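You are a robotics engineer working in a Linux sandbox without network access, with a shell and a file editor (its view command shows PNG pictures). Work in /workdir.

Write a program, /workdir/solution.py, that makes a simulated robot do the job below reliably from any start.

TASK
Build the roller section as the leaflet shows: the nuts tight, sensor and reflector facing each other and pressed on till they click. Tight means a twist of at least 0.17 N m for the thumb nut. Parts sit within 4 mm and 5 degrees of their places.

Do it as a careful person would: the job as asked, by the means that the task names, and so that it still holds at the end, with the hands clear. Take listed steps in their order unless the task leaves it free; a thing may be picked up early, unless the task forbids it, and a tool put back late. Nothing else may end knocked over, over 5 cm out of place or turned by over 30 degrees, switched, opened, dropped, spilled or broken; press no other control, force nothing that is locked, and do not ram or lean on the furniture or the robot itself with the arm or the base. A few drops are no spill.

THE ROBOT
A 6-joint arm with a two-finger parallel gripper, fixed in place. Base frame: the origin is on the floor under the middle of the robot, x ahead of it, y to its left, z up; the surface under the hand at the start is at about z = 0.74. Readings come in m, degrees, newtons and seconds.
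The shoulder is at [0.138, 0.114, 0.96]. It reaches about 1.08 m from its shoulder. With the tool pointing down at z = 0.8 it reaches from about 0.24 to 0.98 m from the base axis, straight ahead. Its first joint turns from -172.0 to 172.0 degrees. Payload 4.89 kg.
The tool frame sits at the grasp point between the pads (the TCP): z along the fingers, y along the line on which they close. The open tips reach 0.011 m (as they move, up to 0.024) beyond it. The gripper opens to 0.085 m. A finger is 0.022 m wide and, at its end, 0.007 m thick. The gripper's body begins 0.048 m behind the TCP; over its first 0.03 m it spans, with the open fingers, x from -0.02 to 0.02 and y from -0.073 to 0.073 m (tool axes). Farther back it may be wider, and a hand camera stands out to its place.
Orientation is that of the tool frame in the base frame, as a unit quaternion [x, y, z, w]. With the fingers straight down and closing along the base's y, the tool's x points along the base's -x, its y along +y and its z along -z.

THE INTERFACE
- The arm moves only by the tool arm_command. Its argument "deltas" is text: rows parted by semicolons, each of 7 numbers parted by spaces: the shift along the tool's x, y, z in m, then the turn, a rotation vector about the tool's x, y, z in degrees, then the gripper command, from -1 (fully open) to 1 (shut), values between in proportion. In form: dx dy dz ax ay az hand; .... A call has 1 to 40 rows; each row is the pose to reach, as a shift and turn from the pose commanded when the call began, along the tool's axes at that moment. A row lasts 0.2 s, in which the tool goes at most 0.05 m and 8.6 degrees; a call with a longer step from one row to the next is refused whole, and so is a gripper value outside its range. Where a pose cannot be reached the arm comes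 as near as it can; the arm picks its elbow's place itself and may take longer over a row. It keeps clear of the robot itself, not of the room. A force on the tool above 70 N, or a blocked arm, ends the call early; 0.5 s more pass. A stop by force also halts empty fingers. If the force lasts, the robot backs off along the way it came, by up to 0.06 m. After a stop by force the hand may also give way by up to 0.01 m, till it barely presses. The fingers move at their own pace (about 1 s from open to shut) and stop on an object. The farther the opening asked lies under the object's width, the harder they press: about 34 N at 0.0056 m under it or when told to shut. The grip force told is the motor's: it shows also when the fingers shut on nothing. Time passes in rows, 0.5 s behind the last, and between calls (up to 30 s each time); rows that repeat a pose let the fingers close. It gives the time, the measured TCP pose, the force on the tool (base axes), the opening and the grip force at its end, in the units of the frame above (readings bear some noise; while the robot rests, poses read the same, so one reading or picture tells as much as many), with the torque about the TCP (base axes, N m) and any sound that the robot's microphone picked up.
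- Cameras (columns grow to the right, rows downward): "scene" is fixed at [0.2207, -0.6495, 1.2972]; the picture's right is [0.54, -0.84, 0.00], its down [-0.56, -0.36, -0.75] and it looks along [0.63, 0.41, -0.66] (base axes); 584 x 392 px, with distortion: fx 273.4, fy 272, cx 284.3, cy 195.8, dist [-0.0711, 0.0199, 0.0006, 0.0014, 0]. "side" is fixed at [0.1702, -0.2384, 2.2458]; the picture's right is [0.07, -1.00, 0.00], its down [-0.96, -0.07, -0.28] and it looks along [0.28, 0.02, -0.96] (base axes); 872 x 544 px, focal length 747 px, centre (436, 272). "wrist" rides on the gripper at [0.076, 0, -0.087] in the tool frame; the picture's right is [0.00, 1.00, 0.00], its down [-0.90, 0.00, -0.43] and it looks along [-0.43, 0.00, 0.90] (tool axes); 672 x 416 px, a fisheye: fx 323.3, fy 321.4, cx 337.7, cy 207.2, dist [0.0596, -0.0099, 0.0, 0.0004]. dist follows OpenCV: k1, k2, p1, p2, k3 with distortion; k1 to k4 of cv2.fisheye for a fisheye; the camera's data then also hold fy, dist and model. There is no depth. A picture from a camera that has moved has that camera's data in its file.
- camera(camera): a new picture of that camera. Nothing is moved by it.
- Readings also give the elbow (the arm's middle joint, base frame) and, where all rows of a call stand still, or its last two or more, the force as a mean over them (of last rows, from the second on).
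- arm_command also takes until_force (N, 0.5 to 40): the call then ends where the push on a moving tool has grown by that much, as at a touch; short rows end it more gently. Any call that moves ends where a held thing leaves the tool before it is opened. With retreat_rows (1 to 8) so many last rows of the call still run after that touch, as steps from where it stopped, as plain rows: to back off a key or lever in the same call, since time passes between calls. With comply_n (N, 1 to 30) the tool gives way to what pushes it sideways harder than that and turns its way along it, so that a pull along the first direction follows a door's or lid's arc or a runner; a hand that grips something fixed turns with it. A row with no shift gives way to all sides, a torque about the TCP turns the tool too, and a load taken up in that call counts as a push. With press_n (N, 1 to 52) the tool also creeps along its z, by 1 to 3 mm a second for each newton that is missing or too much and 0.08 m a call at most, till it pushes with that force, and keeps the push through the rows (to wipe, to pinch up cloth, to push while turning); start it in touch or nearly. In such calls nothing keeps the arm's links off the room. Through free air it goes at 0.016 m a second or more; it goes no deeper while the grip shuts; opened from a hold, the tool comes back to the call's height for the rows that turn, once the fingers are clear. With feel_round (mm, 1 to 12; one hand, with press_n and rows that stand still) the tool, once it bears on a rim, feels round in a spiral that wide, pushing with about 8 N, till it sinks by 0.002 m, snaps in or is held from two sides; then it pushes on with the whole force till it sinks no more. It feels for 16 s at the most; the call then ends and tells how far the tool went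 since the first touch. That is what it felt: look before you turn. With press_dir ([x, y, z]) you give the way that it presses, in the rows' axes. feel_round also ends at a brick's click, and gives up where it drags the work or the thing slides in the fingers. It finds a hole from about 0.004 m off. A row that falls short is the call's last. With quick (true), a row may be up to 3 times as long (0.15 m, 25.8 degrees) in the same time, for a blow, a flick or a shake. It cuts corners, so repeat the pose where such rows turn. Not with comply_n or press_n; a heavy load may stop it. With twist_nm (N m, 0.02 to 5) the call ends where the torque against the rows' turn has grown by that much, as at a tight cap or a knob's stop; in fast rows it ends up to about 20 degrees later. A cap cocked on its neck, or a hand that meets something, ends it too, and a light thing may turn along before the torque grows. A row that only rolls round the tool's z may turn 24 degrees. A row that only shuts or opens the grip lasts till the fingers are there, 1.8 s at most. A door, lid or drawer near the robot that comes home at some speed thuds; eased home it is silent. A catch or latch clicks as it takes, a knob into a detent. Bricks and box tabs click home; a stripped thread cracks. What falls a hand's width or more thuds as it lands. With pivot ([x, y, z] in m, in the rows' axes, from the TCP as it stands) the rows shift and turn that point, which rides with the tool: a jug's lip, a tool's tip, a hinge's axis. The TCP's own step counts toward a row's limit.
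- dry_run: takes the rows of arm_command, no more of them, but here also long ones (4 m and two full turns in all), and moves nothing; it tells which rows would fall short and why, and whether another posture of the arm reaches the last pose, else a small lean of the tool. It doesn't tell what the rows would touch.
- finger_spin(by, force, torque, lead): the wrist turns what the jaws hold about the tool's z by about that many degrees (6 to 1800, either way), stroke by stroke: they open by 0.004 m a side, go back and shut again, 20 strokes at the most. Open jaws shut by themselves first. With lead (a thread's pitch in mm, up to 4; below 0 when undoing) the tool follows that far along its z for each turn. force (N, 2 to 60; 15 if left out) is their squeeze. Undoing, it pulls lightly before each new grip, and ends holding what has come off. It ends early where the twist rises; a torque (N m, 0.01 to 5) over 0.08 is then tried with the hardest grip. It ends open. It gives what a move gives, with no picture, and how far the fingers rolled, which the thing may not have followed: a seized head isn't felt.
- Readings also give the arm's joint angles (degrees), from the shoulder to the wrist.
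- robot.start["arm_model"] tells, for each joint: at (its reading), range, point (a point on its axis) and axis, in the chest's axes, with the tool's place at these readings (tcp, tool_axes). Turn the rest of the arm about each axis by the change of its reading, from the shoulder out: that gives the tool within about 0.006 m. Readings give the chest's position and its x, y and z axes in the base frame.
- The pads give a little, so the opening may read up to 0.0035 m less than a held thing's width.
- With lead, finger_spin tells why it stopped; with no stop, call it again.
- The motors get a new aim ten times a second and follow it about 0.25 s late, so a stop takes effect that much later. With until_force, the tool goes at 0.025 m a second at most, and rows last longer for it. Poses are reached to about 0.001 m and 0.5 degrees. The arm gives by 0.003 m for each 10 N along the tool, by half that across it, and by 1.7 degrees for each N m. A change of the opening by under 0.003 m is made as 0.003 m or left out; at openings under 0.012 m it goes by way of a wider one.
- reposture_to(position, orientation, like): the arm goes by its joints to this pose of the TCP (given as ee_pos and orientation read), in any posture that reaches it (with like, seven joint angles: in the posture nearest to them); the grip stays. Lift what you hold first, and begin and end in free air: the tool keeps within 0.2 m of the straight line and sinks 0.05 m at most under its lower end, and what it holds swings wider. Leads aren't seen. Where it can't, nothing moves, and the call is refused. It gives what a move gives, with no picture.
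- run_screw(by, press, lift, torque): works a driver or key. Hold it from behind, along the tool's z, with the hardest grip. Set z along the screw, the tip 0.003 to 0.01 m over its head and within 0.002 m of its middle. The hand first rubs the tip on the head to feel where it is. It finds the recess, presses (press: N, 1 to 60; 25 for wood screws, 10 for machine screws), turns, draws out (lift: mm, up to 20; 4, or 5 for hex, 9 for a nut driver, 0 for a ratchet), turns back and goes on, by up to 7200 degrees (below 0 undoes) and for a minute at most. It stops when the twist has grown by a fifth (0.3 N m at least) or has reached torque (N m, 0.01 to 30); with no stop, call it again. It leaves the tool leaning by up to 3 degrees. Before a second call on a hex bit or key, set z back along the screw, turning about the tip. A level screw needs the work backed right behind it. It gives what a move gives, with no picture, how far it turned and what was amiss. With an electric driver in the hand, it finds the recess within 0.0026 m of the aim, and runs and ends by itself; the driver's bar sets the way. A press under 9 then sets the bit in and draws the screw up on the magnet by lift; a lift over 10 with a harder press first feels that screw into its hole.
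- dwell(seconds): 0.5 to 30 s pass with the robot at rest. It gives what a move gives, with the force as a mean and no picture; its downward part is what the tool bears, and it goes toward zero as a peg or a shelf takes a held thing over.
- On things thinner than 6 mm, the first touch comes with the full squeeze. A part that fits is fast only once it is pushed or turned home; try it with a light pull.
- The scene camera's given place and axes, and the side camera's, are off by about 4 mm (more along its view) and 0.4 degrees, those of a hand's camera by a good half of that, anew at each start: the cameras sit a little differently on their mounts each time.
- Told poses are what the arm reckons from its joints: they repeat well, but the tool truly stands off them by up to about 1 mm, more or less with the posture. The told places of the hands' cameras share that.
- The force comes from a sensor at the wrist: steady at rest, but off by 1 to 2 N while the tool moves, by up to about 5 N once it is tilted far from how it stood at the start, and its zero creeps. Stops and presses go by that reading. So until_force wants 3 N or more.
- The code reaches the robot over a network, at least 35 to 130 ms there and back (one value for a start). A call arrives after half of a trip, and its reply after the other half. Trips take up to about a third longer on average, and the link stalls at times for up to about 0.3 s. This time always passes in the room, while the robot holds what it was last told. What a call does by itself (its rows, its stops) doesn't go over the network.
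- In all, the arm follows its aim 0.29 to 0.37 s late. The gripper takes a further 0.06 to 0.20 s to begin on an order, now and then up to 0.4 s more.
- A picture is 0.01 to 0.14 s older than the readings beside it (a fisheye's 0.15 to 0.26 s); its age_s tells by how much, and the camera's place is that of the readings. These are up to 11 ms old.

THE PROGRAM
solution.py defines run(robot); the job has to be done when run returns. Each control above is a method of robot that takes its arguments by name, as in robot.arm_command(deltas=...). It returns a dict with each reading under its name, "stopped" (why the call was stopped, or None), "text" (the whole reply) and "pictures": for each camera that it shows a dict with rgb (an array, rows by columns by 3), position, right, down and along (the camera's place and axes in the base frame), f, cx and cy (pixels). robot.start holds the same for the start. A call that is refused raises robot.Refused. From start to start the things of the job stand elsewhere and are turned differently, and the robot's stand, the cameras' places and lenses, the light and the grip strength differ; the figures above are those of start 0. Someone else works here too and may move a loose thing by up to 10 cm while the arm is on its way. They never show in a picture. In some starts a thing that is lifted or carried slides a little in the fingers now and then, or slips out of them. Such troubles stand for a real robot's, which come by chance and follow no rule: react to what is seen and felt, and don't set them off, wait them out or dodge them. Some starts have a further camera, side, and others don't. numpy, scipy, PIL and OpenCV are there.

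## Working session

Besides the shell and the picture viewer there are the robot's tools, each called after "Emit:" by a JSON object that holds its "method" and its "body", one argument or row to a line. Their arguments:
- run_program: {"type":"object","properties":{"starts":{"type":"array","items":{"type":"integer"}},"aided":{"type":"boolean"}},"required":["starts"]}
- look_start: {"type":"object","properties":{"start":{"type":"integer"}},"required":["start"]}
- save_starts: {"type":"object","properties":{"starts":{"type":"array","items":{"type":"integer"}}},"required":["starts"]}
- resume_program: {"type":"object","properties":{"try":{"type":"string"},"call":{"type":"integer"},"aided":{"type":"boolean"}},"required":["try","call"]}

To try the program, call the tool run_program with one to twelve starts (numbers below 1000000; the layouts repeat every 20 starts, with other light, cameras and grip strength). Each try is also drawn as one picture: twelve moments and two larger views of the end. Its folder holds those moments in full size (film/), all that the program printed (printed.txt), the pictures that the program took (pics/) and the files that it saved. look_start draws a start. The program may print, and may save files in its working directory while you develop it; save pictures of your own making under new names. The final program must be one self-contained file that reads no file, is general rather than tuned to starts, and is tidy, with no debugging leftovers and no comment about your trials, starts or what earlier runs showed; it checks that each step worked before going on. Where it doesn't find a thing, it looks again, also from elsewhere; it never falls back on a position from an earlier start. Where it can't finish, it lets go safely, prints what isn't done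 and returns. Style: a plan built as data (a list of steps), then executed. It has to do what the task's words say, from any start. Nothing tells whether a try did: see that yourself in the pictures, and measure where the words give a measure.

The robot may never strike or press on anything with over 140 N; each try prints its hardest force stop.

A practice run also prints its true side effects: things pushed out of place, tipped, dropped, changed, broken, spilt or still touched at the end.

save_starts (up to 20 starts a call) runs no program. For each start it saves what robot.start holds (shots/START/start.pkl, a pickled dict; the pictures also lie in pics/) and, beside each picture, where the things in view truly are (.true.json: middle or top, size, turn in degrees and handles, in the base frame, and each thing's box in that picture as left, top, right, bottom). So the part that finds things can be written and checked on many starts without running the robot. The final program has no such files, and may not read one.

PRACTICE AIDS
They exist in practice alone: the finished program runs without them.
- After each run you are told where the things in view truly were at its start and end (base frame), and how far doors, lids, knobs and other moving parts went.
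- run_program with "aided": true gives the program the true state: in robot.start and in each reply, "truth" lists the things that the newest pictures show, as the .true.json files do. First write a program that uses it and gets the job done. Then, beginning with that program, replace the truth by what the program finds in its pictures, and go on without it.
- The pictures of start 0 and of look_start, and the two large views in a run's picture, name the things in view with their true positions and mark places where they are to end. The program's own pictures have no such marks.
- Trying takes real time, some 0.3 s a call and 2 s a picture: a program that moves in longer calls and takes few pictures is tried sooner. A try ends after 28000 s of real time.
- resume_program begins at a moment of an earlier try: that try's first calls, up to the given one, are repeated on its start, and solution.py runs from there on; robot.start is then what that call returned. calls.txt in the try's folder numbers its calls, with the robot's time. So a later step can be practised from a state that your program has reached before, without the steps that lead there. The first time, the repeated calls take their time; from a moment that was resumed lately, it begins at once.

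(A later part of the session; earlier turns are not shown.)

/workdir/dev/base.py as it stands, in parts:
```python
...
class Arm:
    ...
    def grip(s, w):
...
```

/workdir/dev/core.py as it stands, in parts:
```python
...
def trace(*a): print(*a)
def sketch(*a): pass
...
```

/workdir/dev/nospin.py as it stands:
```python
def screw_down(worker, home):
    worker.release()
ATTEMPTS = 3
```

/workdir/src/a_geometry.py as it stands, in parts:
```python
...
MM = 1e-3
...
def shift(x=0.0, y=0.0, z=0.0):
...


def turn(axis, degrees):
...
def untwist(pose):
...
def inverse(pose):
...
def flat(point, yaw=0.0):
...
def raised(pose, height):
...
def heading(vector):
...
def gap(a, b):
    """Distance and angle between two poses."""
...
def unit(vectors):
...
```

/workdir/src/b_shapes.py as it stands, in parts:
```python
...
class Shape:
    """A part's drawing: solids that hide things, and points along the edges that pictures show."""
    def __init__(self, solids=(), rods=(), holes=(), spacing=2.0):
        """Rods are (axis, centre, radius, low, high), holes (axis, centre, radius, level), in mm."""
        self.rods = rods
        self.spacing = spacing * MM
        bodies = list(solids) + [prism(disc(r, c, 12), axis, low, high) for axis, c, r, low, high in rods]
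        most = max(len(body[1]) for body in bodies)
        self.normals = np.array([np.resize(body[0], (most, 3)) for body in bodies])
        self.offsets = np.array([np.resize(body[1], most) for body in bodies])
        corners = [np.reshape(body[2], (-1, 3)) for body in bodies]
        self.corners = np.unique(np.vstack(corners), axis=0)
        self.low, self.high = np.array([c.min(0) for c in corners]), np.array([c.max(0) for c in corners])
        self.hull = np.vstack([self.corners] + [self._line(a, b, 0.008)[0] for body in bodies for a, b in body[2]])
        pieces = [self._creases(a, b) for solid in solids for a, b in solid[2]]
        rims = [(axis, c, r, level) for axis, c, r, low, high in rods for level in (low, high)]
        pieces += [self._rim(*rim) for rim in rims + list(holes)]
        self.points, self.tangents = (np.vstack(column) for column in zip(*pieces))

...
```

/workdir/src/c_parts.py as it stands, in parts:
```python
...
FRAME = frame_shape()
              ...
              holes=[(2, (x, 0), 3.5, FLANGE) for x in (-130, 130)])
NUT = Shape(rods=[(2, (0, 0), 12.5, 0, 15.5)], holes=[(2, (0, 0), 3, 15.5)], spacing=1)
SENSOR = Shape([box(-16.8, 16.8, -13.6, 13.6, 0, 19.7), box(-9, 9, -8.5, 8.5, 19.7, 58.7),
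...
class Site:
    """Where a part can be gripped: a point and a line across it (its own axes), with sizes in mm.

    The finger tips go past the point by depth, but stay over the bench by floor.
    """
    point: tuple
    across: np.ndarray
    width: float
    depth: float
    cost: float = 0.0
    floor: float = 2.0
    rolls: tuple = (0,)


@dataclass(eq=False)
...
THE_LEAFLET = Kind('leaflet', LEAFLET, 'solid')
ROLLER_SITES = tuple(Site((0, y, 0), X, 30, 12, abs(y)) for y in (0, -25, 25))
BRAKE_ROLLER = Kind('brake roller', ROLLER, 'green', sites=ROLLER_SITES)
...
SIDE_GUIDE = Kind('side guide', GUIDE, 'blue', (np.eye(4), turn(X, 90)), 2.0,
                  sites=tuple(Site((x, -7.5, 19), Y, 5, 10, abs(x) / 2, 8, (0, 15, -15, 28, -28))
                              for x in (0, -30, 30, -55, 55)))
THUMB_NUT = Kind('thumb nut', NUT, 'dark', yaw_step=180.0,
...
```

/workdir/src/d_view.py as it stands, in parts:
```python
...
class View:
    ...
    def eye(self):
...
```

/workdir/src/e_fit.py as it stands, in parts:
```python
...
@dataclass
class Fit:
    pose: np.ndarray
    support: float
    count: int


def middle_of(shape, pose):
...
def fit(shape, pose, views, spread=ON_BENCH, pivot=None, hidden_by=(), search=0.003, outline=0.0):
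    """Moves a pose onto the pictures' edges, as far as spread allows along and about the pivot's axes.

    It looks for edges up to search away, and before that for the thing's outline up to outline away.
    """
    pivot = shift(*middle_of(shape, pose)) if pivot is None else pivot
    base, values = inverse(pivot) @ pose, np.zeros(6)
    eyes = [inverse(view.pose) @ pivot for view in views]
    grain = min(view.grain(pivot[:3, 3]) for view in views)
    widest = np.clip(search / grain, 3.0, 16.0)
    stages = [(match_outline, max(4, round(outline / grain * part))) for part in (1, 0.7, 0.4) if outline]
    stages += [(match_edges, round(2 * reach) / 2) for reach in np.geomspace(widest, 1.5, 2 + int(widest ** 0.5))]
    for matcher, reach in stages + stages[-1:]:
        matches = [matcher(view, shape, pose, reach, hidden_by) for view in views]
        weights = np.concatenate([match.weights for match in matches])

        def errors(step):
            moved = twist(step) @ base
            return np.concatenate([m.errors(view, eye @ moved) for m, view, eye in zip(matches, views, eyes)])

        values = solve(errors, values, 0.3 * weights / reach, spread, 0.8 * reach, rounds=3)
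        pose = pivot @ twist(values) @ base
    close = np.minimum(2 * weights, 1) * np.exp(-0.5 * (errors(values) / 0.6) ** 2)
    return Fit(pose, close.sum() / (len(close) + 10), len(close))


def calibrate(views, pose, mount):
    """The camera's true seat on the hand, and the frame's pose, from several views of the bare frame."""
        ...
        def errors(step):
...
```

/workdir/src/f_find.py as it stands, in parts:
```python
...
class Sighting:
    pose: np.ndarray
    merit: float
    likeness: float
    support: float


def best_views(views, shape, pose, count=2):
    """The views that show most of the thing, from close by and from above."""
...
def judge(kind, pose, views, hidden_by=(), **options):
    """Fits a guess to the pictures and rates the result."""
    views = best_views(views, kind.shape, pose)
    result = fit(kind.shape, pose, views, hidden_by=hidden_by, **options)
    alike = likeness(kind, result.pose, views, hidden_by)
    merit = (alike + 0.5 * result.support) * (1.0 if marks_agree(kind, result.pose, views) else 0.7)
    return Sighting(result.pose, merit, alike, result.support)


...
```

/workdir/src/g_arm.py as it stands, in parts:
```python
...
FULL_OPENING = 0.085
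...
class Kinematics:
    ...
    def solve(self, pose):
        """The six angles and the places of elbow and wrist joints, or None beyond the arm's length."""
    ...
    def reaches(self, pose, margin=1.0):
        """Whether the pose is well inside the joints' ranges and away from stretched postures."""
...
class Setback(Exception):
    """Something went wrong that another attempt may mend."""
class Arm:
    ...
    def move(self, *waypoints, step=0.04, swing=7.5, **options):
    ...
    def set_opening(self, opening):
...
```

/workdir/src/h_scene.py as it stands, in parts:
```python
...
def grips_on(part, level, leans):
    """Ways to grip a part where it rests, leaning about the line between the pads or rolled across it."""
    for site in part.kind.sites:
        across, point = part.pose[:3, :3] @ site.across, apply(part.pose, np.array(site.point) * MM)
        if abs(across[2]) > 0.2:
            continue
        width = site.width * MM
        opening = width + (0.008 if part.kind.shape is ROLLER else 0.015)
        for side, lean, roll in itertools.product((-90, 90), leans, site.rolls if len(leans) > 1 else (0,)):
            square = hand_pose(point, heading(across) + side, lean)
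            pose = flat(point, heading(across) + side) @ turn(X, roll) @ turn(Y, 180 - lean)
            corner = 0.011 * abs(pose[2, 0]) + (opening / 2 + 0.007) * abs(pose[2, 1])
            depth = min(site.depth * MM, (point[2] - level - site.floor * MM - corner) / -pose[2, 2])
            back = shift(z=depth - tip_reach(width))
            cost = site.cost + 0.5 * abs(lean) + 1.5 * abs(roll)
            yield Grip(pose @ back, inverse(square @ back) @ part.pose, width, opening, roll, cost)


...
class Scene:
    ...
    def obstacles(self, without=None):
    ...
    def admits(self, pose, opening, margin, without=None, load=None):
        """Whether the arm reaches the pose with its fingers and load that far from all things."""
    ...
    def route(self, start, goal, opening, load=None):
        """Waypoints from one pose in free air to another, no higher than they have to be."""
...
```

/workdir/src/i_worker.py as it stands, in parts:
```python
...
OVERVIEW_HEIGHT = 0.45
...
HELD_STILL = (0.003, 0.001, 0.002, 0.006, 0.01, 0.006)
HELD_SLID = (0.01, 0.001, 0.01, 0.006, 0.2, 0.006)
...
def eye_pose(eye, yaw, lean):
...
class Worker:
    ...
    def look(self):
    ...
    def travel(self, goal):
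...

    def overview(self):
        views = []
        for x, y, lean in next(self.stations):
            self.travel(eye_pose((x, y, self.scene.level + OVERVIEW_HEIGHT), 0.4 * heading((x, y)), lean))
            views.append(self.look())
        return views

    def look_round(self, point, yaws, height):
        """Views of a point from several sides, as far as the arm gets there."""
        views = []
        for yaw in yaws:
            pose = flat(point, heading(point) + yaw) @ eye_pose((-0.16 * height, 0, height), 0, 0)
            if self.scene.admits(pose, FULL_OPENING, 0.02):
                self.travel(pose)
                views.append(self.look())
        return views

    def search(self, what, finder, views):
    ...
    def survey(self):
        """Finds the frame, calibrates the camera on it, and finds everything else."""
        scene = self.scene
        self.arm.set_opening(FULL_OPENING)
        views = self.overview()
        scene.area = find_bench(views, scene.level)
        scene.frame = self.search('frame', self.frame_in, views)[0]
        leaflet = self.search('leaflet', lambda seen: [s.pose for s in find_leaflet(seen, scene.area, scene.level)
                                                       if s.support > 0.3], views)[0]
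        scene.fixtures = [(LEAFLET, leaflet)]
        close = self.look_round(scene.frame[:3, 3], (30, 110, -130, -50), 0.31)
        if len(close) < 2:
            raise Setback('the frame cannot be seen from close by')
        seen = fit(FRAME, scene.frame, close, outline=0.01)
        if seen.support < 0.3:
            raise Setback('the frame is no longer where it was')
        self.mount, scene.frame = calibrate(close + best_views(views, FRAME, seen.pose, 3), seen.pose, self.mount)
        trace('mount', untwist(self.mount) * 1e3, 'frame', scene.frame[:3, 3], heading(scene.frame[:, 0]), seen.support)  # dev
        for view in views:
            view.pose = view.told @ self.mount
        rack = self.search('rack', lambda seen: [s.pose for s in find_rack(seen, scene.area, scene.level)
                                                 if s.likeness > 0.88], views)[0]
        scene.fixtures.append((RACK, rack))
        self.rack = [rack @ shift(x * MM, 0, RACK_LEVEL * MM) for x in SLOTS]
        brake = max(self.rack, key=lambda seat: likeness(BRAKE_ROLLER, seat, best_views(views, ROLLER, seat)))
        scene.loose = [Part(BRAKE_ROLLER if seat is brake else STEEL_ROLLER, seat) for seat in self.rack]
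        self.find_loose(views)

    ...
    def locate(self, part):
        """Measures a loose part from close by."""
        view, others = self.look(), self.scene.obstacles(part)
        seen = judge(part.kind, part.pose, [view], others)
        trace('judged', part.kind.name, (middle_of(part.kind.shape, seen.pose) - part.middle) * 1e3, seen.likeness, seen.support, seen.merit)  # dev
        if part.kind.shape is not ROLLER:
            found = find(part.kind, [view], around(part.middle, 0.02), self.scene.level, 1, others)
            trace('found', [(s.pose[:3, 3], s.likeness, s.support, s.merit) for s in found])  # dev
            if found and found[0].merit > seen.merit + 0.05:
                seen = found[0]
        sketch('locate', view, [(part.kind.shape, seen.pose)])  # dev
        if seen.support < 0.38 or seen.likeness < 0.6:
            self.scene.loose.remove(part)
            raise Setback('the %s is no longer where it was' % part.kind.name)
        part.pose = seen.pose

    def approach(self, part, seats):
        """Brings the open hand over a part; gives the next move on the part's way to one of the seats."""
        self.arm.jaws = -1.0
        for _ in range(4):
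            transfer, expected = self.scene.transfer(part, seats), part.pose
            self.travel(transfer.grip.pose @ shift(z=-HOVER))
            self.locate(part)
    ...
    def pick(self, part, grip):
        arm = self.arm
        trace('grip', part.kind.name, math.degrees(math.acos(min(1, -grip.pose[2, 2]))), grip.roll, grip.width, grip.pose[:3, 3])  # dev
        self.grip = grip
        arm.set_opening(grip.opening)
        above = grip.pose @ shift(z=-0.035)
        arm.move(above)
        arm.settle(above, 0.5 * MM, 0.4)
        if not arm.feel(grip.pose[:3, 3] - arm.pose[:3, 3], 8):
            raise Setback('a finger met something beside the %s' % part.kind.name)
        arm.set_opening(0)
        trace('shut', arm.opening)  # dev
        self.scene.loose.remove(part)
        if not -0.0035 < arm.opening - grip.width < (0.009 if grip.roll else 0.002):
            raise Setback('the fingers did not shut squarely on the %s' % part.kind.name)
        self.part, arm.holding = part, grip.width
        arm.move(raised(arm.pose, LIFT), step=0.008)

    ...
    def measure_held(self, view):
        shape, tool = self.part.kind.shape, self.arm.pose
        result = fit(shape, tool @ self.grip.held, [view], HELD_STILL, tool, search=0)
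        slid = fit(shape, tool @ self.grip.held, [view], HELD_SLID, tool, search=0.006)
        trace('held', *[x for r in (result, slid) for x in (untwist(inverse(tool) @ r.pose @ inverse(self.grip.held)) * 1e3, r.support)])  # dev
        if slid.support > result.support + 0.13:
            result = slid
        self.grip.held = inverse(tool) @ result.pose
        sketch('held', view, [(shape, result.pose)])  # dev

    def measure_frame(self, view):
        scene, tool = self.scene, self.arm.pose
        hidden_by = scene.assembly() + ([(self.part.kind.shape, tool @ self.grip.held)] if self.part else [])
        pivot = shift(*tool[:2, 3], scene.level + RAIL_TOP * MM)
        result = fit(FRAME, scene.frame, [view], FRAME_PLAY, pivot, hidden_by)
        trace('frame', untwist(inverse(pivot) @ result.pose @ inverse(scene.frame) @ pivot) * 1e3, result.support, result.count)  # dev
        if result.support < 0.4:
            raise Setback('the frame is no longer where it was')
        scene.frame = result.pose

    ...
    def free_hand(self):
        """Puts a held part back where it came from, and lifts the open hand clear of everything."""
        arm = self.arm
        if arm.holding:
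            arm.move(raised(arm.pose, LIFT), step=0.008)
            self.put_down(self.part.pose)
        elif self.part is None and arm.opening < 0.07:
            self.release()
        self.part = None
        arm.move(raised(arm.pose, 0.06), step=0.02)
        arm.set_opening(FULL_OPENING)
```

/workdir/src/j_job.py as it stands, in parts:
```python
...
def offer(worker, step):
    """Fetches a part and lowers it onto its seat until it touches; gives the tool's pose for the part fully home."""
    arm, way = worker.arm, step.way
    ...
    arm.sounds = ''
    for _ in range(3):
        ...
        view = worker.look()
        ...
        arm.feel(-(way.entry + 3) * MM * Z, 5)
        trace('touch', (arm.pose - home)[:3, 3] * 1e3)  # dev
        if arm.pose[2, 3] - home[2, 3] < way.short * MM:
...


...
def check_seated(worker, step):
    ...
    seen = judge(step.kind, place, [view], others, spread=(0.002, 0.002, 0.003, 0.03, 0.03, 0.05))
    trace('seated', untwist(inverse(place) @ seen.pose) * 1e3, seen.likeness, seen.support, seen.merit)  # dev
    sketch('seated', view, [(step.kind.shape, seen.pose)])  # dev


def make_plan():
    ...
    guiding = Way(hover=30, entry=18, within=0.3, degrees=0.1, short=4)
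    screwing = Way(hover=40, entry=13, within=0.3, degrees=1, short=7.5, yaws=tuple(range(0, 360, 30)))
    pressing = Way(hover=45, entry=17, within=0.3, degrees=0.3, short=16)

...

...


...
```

View /workdir/v/a.png

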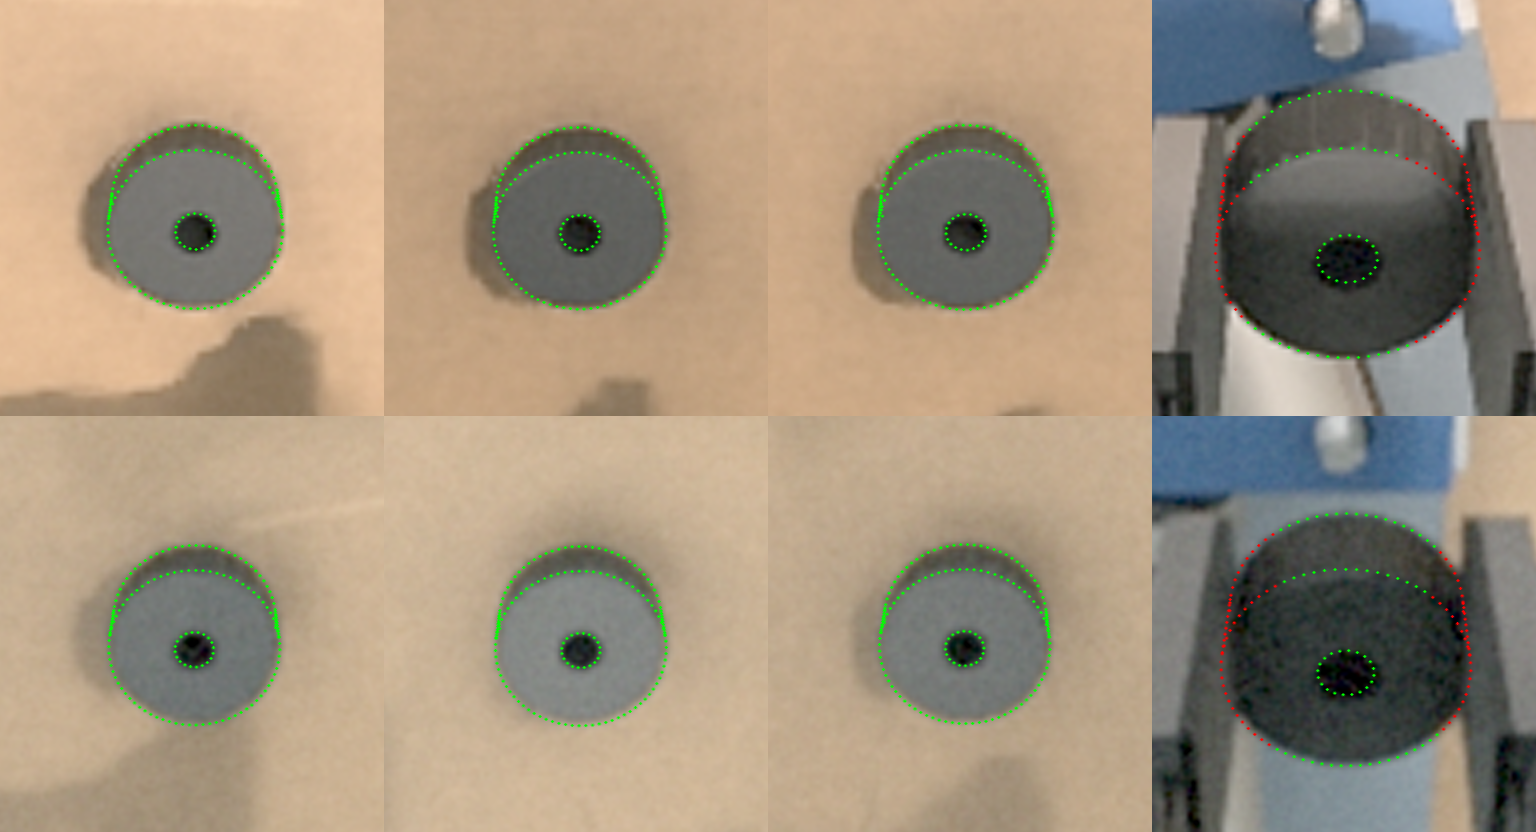

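```bash
cd /workdir; python3 - <<'E'
import re
def sub(f,a,b,n=1):
    s=open(f).read(); assert a in s,(f,a); open(f,'w').write(s.replace(a,b,n))
sub('src/c_parts.py',"NUT = Shape(rods=[(2, (0, 0), 12.5, 0, 15.5)], holes=[(2, (0, 0), 3, 15.5)], spacing=1)",
 "NUT = Shape(rods=[(2, (0, 0), 12.4, 5.2, 15.7), (2, (0, 0), 7, 0, 5.2)], holes=[(2, (0, 0), 2.8, 15.7)], spacing=1)")
sub('src/b_shapes.py',"        self.rods = rods\n","        self.rods = rods\n        self.axis = None if solids else np.eye(3)[rods[0][0]]\n")
sub('src/c_parts.py','''    The finger tips go past the point by depth, but stay over the bench by floor.
''','''    The finger tips go past the point by depth, but stay over the bench by floor. The camera
    should be on the side that outlook points to, where it sees an end of the part.
''')
sub('src/c_parts.py',"    rolls: tuple = (0,)\n","    rolls: tuple = (0,)\n    outlook: tuple = (0, 0, 0)\n")
sub('src/c_parts.py','''sites=tuple(Site((x, -7.5, 19), Y, 5, 10, abs(x) / 2, 8, (0, 15, -15, 28, -28))
                              for x in (0, -30, 30, -55, 55)))''','''sites=tuple(Site((x, -7.5, 19), Y, 5, 10, abs(abs(x) - 45) / 2, 8, (0, 15, -15, 28, -28), x * X)
                              for x in (-45, 45, -60, 60, -25, 25, 0)))''')
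sub('src/c_parts.py',"Site((0, y, 0), X, 30, 12, abs(y)) for y in (0, -25, 25))","Site((0, y, 0), X, 30, 12, abs(y), outlook=y * Y) for y in (0, -25, 25))")
sub('src/h_scene.py',"            cost = site.cost + 0.5 * abs(lean) + 1.5 * abs(roll)\n",
"""            blind = pose[:3, 0] @ part.pose[:3, :3] @ site.outlook < 0
            cost = site.cost + 0.5 * abs(lean) + 1.5 * abs(roll) + 40 * blind
""")
sub('src/e_fit.py','''class Fit:
    pose: np.ndarray
    support: float
    count: int
''','''class Fit:
    """A pose, the share of the drawing's edges that the pictures bear out, and that share where it is least."""
    pose: np.ndarray
    support: float
    firmness: float
''')
sub('src/e_fit.py','''    return Fit(pose, close.sum() / (len(close) + 10), len(close))
''','''    ways = unit(np.array([errors(values + step) - errors(values) for step in np.eye(6)[:3] * 1e-5]).T)[:, :2]
    shares = np.linalg.eigvals(np.linalg.solve(ways.T @ ways + 2 * np.eye(2), ways.T * close @ ways))
    if shape.axis is not None:
        pose = pose @ turn(shape.axis, math.degrees(untwist(inverse(pose) @ pivot @ base)[3:] @ shape.axis))
    return Fit(pose, close.sum() / (len(close) + 10), shares.real.min())
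''')
sub('src/f_find.py',"    support: float\n","    support: float\n    firmness: float\n")
sub('src/f_find.py',"alike, result.support)","alike, result.support, result.firmness)")
f='src/i_worker.py'
sub(f,'''    def overview(self):
        views = []
        for x, y, lean in next(self.stations):
            self.travel(eye_pose((x, y, self.scene.level + OVERVIEW_HEIGHT), 0.4 * heading((x, y)), lean))
            views.append(self.look())
        return views

    def look_round(self, point, yaws, height):
        """Views of a point from several sides, as far as the arm gets there."""
        views = []
        for yaw in yaws:
            pose = flat(point, heading(point) + yaw) @ eye_pose((-0.16 * height, 0, height), 0, 0)
            if self.scene.admits(pose, FULL_OPENING, 0.02):
                self.travel(pose)
                views.append(self.look())
        return views
''','''    def look_from(self, poses):
        """Views from those of the poses that the arm gets to."""
        views = []
        for pose in poses:
            if self.scene.admits(pose, FULL_OPENING, 0.02) and self.scene.route(self.arm.pose, pose, FULL_OPENING):
                self.travel(pose)
                views.append(self.look())
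        return views

    def overview(self):
        height = self.scene.level + OVERVIEW_HEIGHT
        return self.look_from(eye_pose((x, y, height), 0.4 * heading((x, y)), lean) for x, y, lean in next(self.stations))

    def look_round(self, point, yaws, height):
        """Views of a point from several sides."""
        return self.look_from(flat(point, heading(point) + yaw) @ eye_pose((-0.16 * height, 0, height), 0, 0)
                              for yaw in yaws)
''')
sub(f,'''        seen = fit(FRAME, scene.frame, close, outline=0.01)
        if seen.support < 0.3:
            raise Setback('the frame is no longer where it was')
        self.mount, scene.frame = calibrate(close + best_views(views, FRAME, seen.pose, 3), seen.pose, self.mount)
        trace('mount', untwist(self.mount) * 1e3, 'frame', scene.frame[:3, 3], heading(scene.frame[:, 0]), seen.support)  # dev
''','''        rough = fit(FRAME, scene.frame, close, outline=0.01).pose
        mount, scene.frame = calibrate(close + best_views(views, FRAME, rough, 3), rough, self.mount)
        trace('mount', untwist(mount) * 1e3, 'frame', scene.frame[:3, 3], heading(scene.frame[:, 0]), [fit(FRAME, scene.frame, [view], search=0).support for view in close])  # dev
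        if min(fit(FRAME, scene.frame, [view], search=0).support for view in close) < 0.4:
            raise Setback('the frame is no longer where it was')
        self.mount = mount
''')
sub(f,"seen.likeness, seen.support, seen.merit)  # dev","seen.likeness, seen.support, seen.firmness)  # dev")
sub(f,'''        arm.set_opening(0)
        trace('shut', arm.opening)  # dev
        self.scene.loose.remove(part)
''','''        self.scene.loose.remove(part)
        view = self.look()
        seen = judge(part.kind, part.pose, [view], self.scene.obstacles())
        trace('between', part.kind.name, (middle_of(part.kind.shape, seen.pose) - part.middle) * 1e3, gap(seen.pose, part.pose)[1], seen.likeness, seen.support, seen.firmness)  # dev
        sketch('between', view, [(part.kind.shape, seen.pose)])  # dev
        if seen.support < 0.3 or seen.firmness < 0.1 or gap(seen.pose, part.pose)[0] > 0.004:
            raise Setback('the %s has been moved' % part.kind.name)
        arm.set_opening(0)
        trace('shut', arm.opening)  # dev
''')
sub(f,'''        result = fit(shape, tool @ self.grip.held, [view], HELD_STILL, tool, search=0)
        slid = fit(shape, tool @ self.grip.held, [view], HELD_SLID, tool, search=0.006)
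        trace('held', *[x for r in (result, slid) for x in (untwist(inverse(tool) @ r.pose @ inverse(self.grip.held)) * 1e3, r.support)])  # dev
        if slid.support > result.support + 0.13:
            result = slid
''','''        result = fit(shape, tool @ self.grip.held, [view], HELD_STILL, tool, search=0)
        slides = [shift(x * MM, 0, z * MM) @ turn(Y, tilt)
                  for x, z, tilt in itertools.product((-8, 0, 8), (0, 6), (-7, 0, 7))]
        slid = max((fit(shape, tool @ slide @ self.grip.held, [view], HELD_SLID, tool, search=0.004)
                    for slide in slides), key=lambda trial: trial.support + trial.firmness)
        trace('held', self.part.kind.name, *[x for r in (result, slid) for x in (untwist(inverse(tool) @ r.pose @ inverse(self.grip.held)) * 1e3, r.support, r.firmness)])  # dev
        if slid.support + slid.firmness > result.support + result.firmness + 0.25:
            trace('SLID')  # dev
            result = slid
''')
sub(f,"result.support, result.count)","result.support, result.firmness)")
sub(f,'''        arm.move(raised(arm.pose, 0.06), step=0.02)
''','''        heights = [height for height in (0.02, 0.04, 0.06) if arm.kinematics.reaches(raised(arm.pose, height))]
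        arm.move(raised(arm.pose, max(heights, default=0.0)), step=0.02)
''')
f='src/j_job.py'
sub(f,"short=7.5,","short=8.8,")
sub(f,"trace('touch', (arm","trace('touch', step.kind.name, (arm")
sub(f,"trace('seated', untwist(inverse(place) @ seen.pose) * 1e3, seen.likeness, seen.support, seen.merit)","trace('seated', step.kind.name, untwist(inverse(place) @ seen.pose) * 1e3, seen.likeness, seen.support, seen.firmness)")
E
grep -n "\.count\b" src/*.py; export OMP_NUM_THREADS=1; cd dev; timeout 500 python3 t_plan.py 0 1 2 3 2>&1 | tail -30; cd ..; dev/mk dev/nospin.py
```

```text
src/i_worker.py:117:        return self.kit.count(kind) - known.count(kind)
0 sensor: r0.99 l29/0 w19 d0.26->30 | r0.72 l29/0 w29 d0.03->60 (0.2s); lector: r0.65 l53/0 w39 d0.04->43 (0.1s)
1 sensor: r0.92 l14/0 w29 d0.20->14 | r0.72 l59/0 w29 d0.03->30 (0.2s); lector: r0.76 l59/0 w39 d0.05->36 (0.1s)
2 mb nut: r0.98 l14/0 w25 d0.25->14 (0.4s); sensor: r0.89 l0/0 w29 d0.17->0 | r0.72 l30/0 w29 d0.03->59 (0.2s); lector: r0.75 l0/0 w39 d0.03->0 | r0.72 l44/0 w39 d0.03->51 (0.3s)
3 sensor: r1.00 l30/0 w19 d0.28->30 | r0.72 l59/0 w29 d0.03->30 (0.3s); lector: r0.97 l15/0 w19 d0.25->15 | r0.72 l59/0 w39 d0.03->36 (0.2s)
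```

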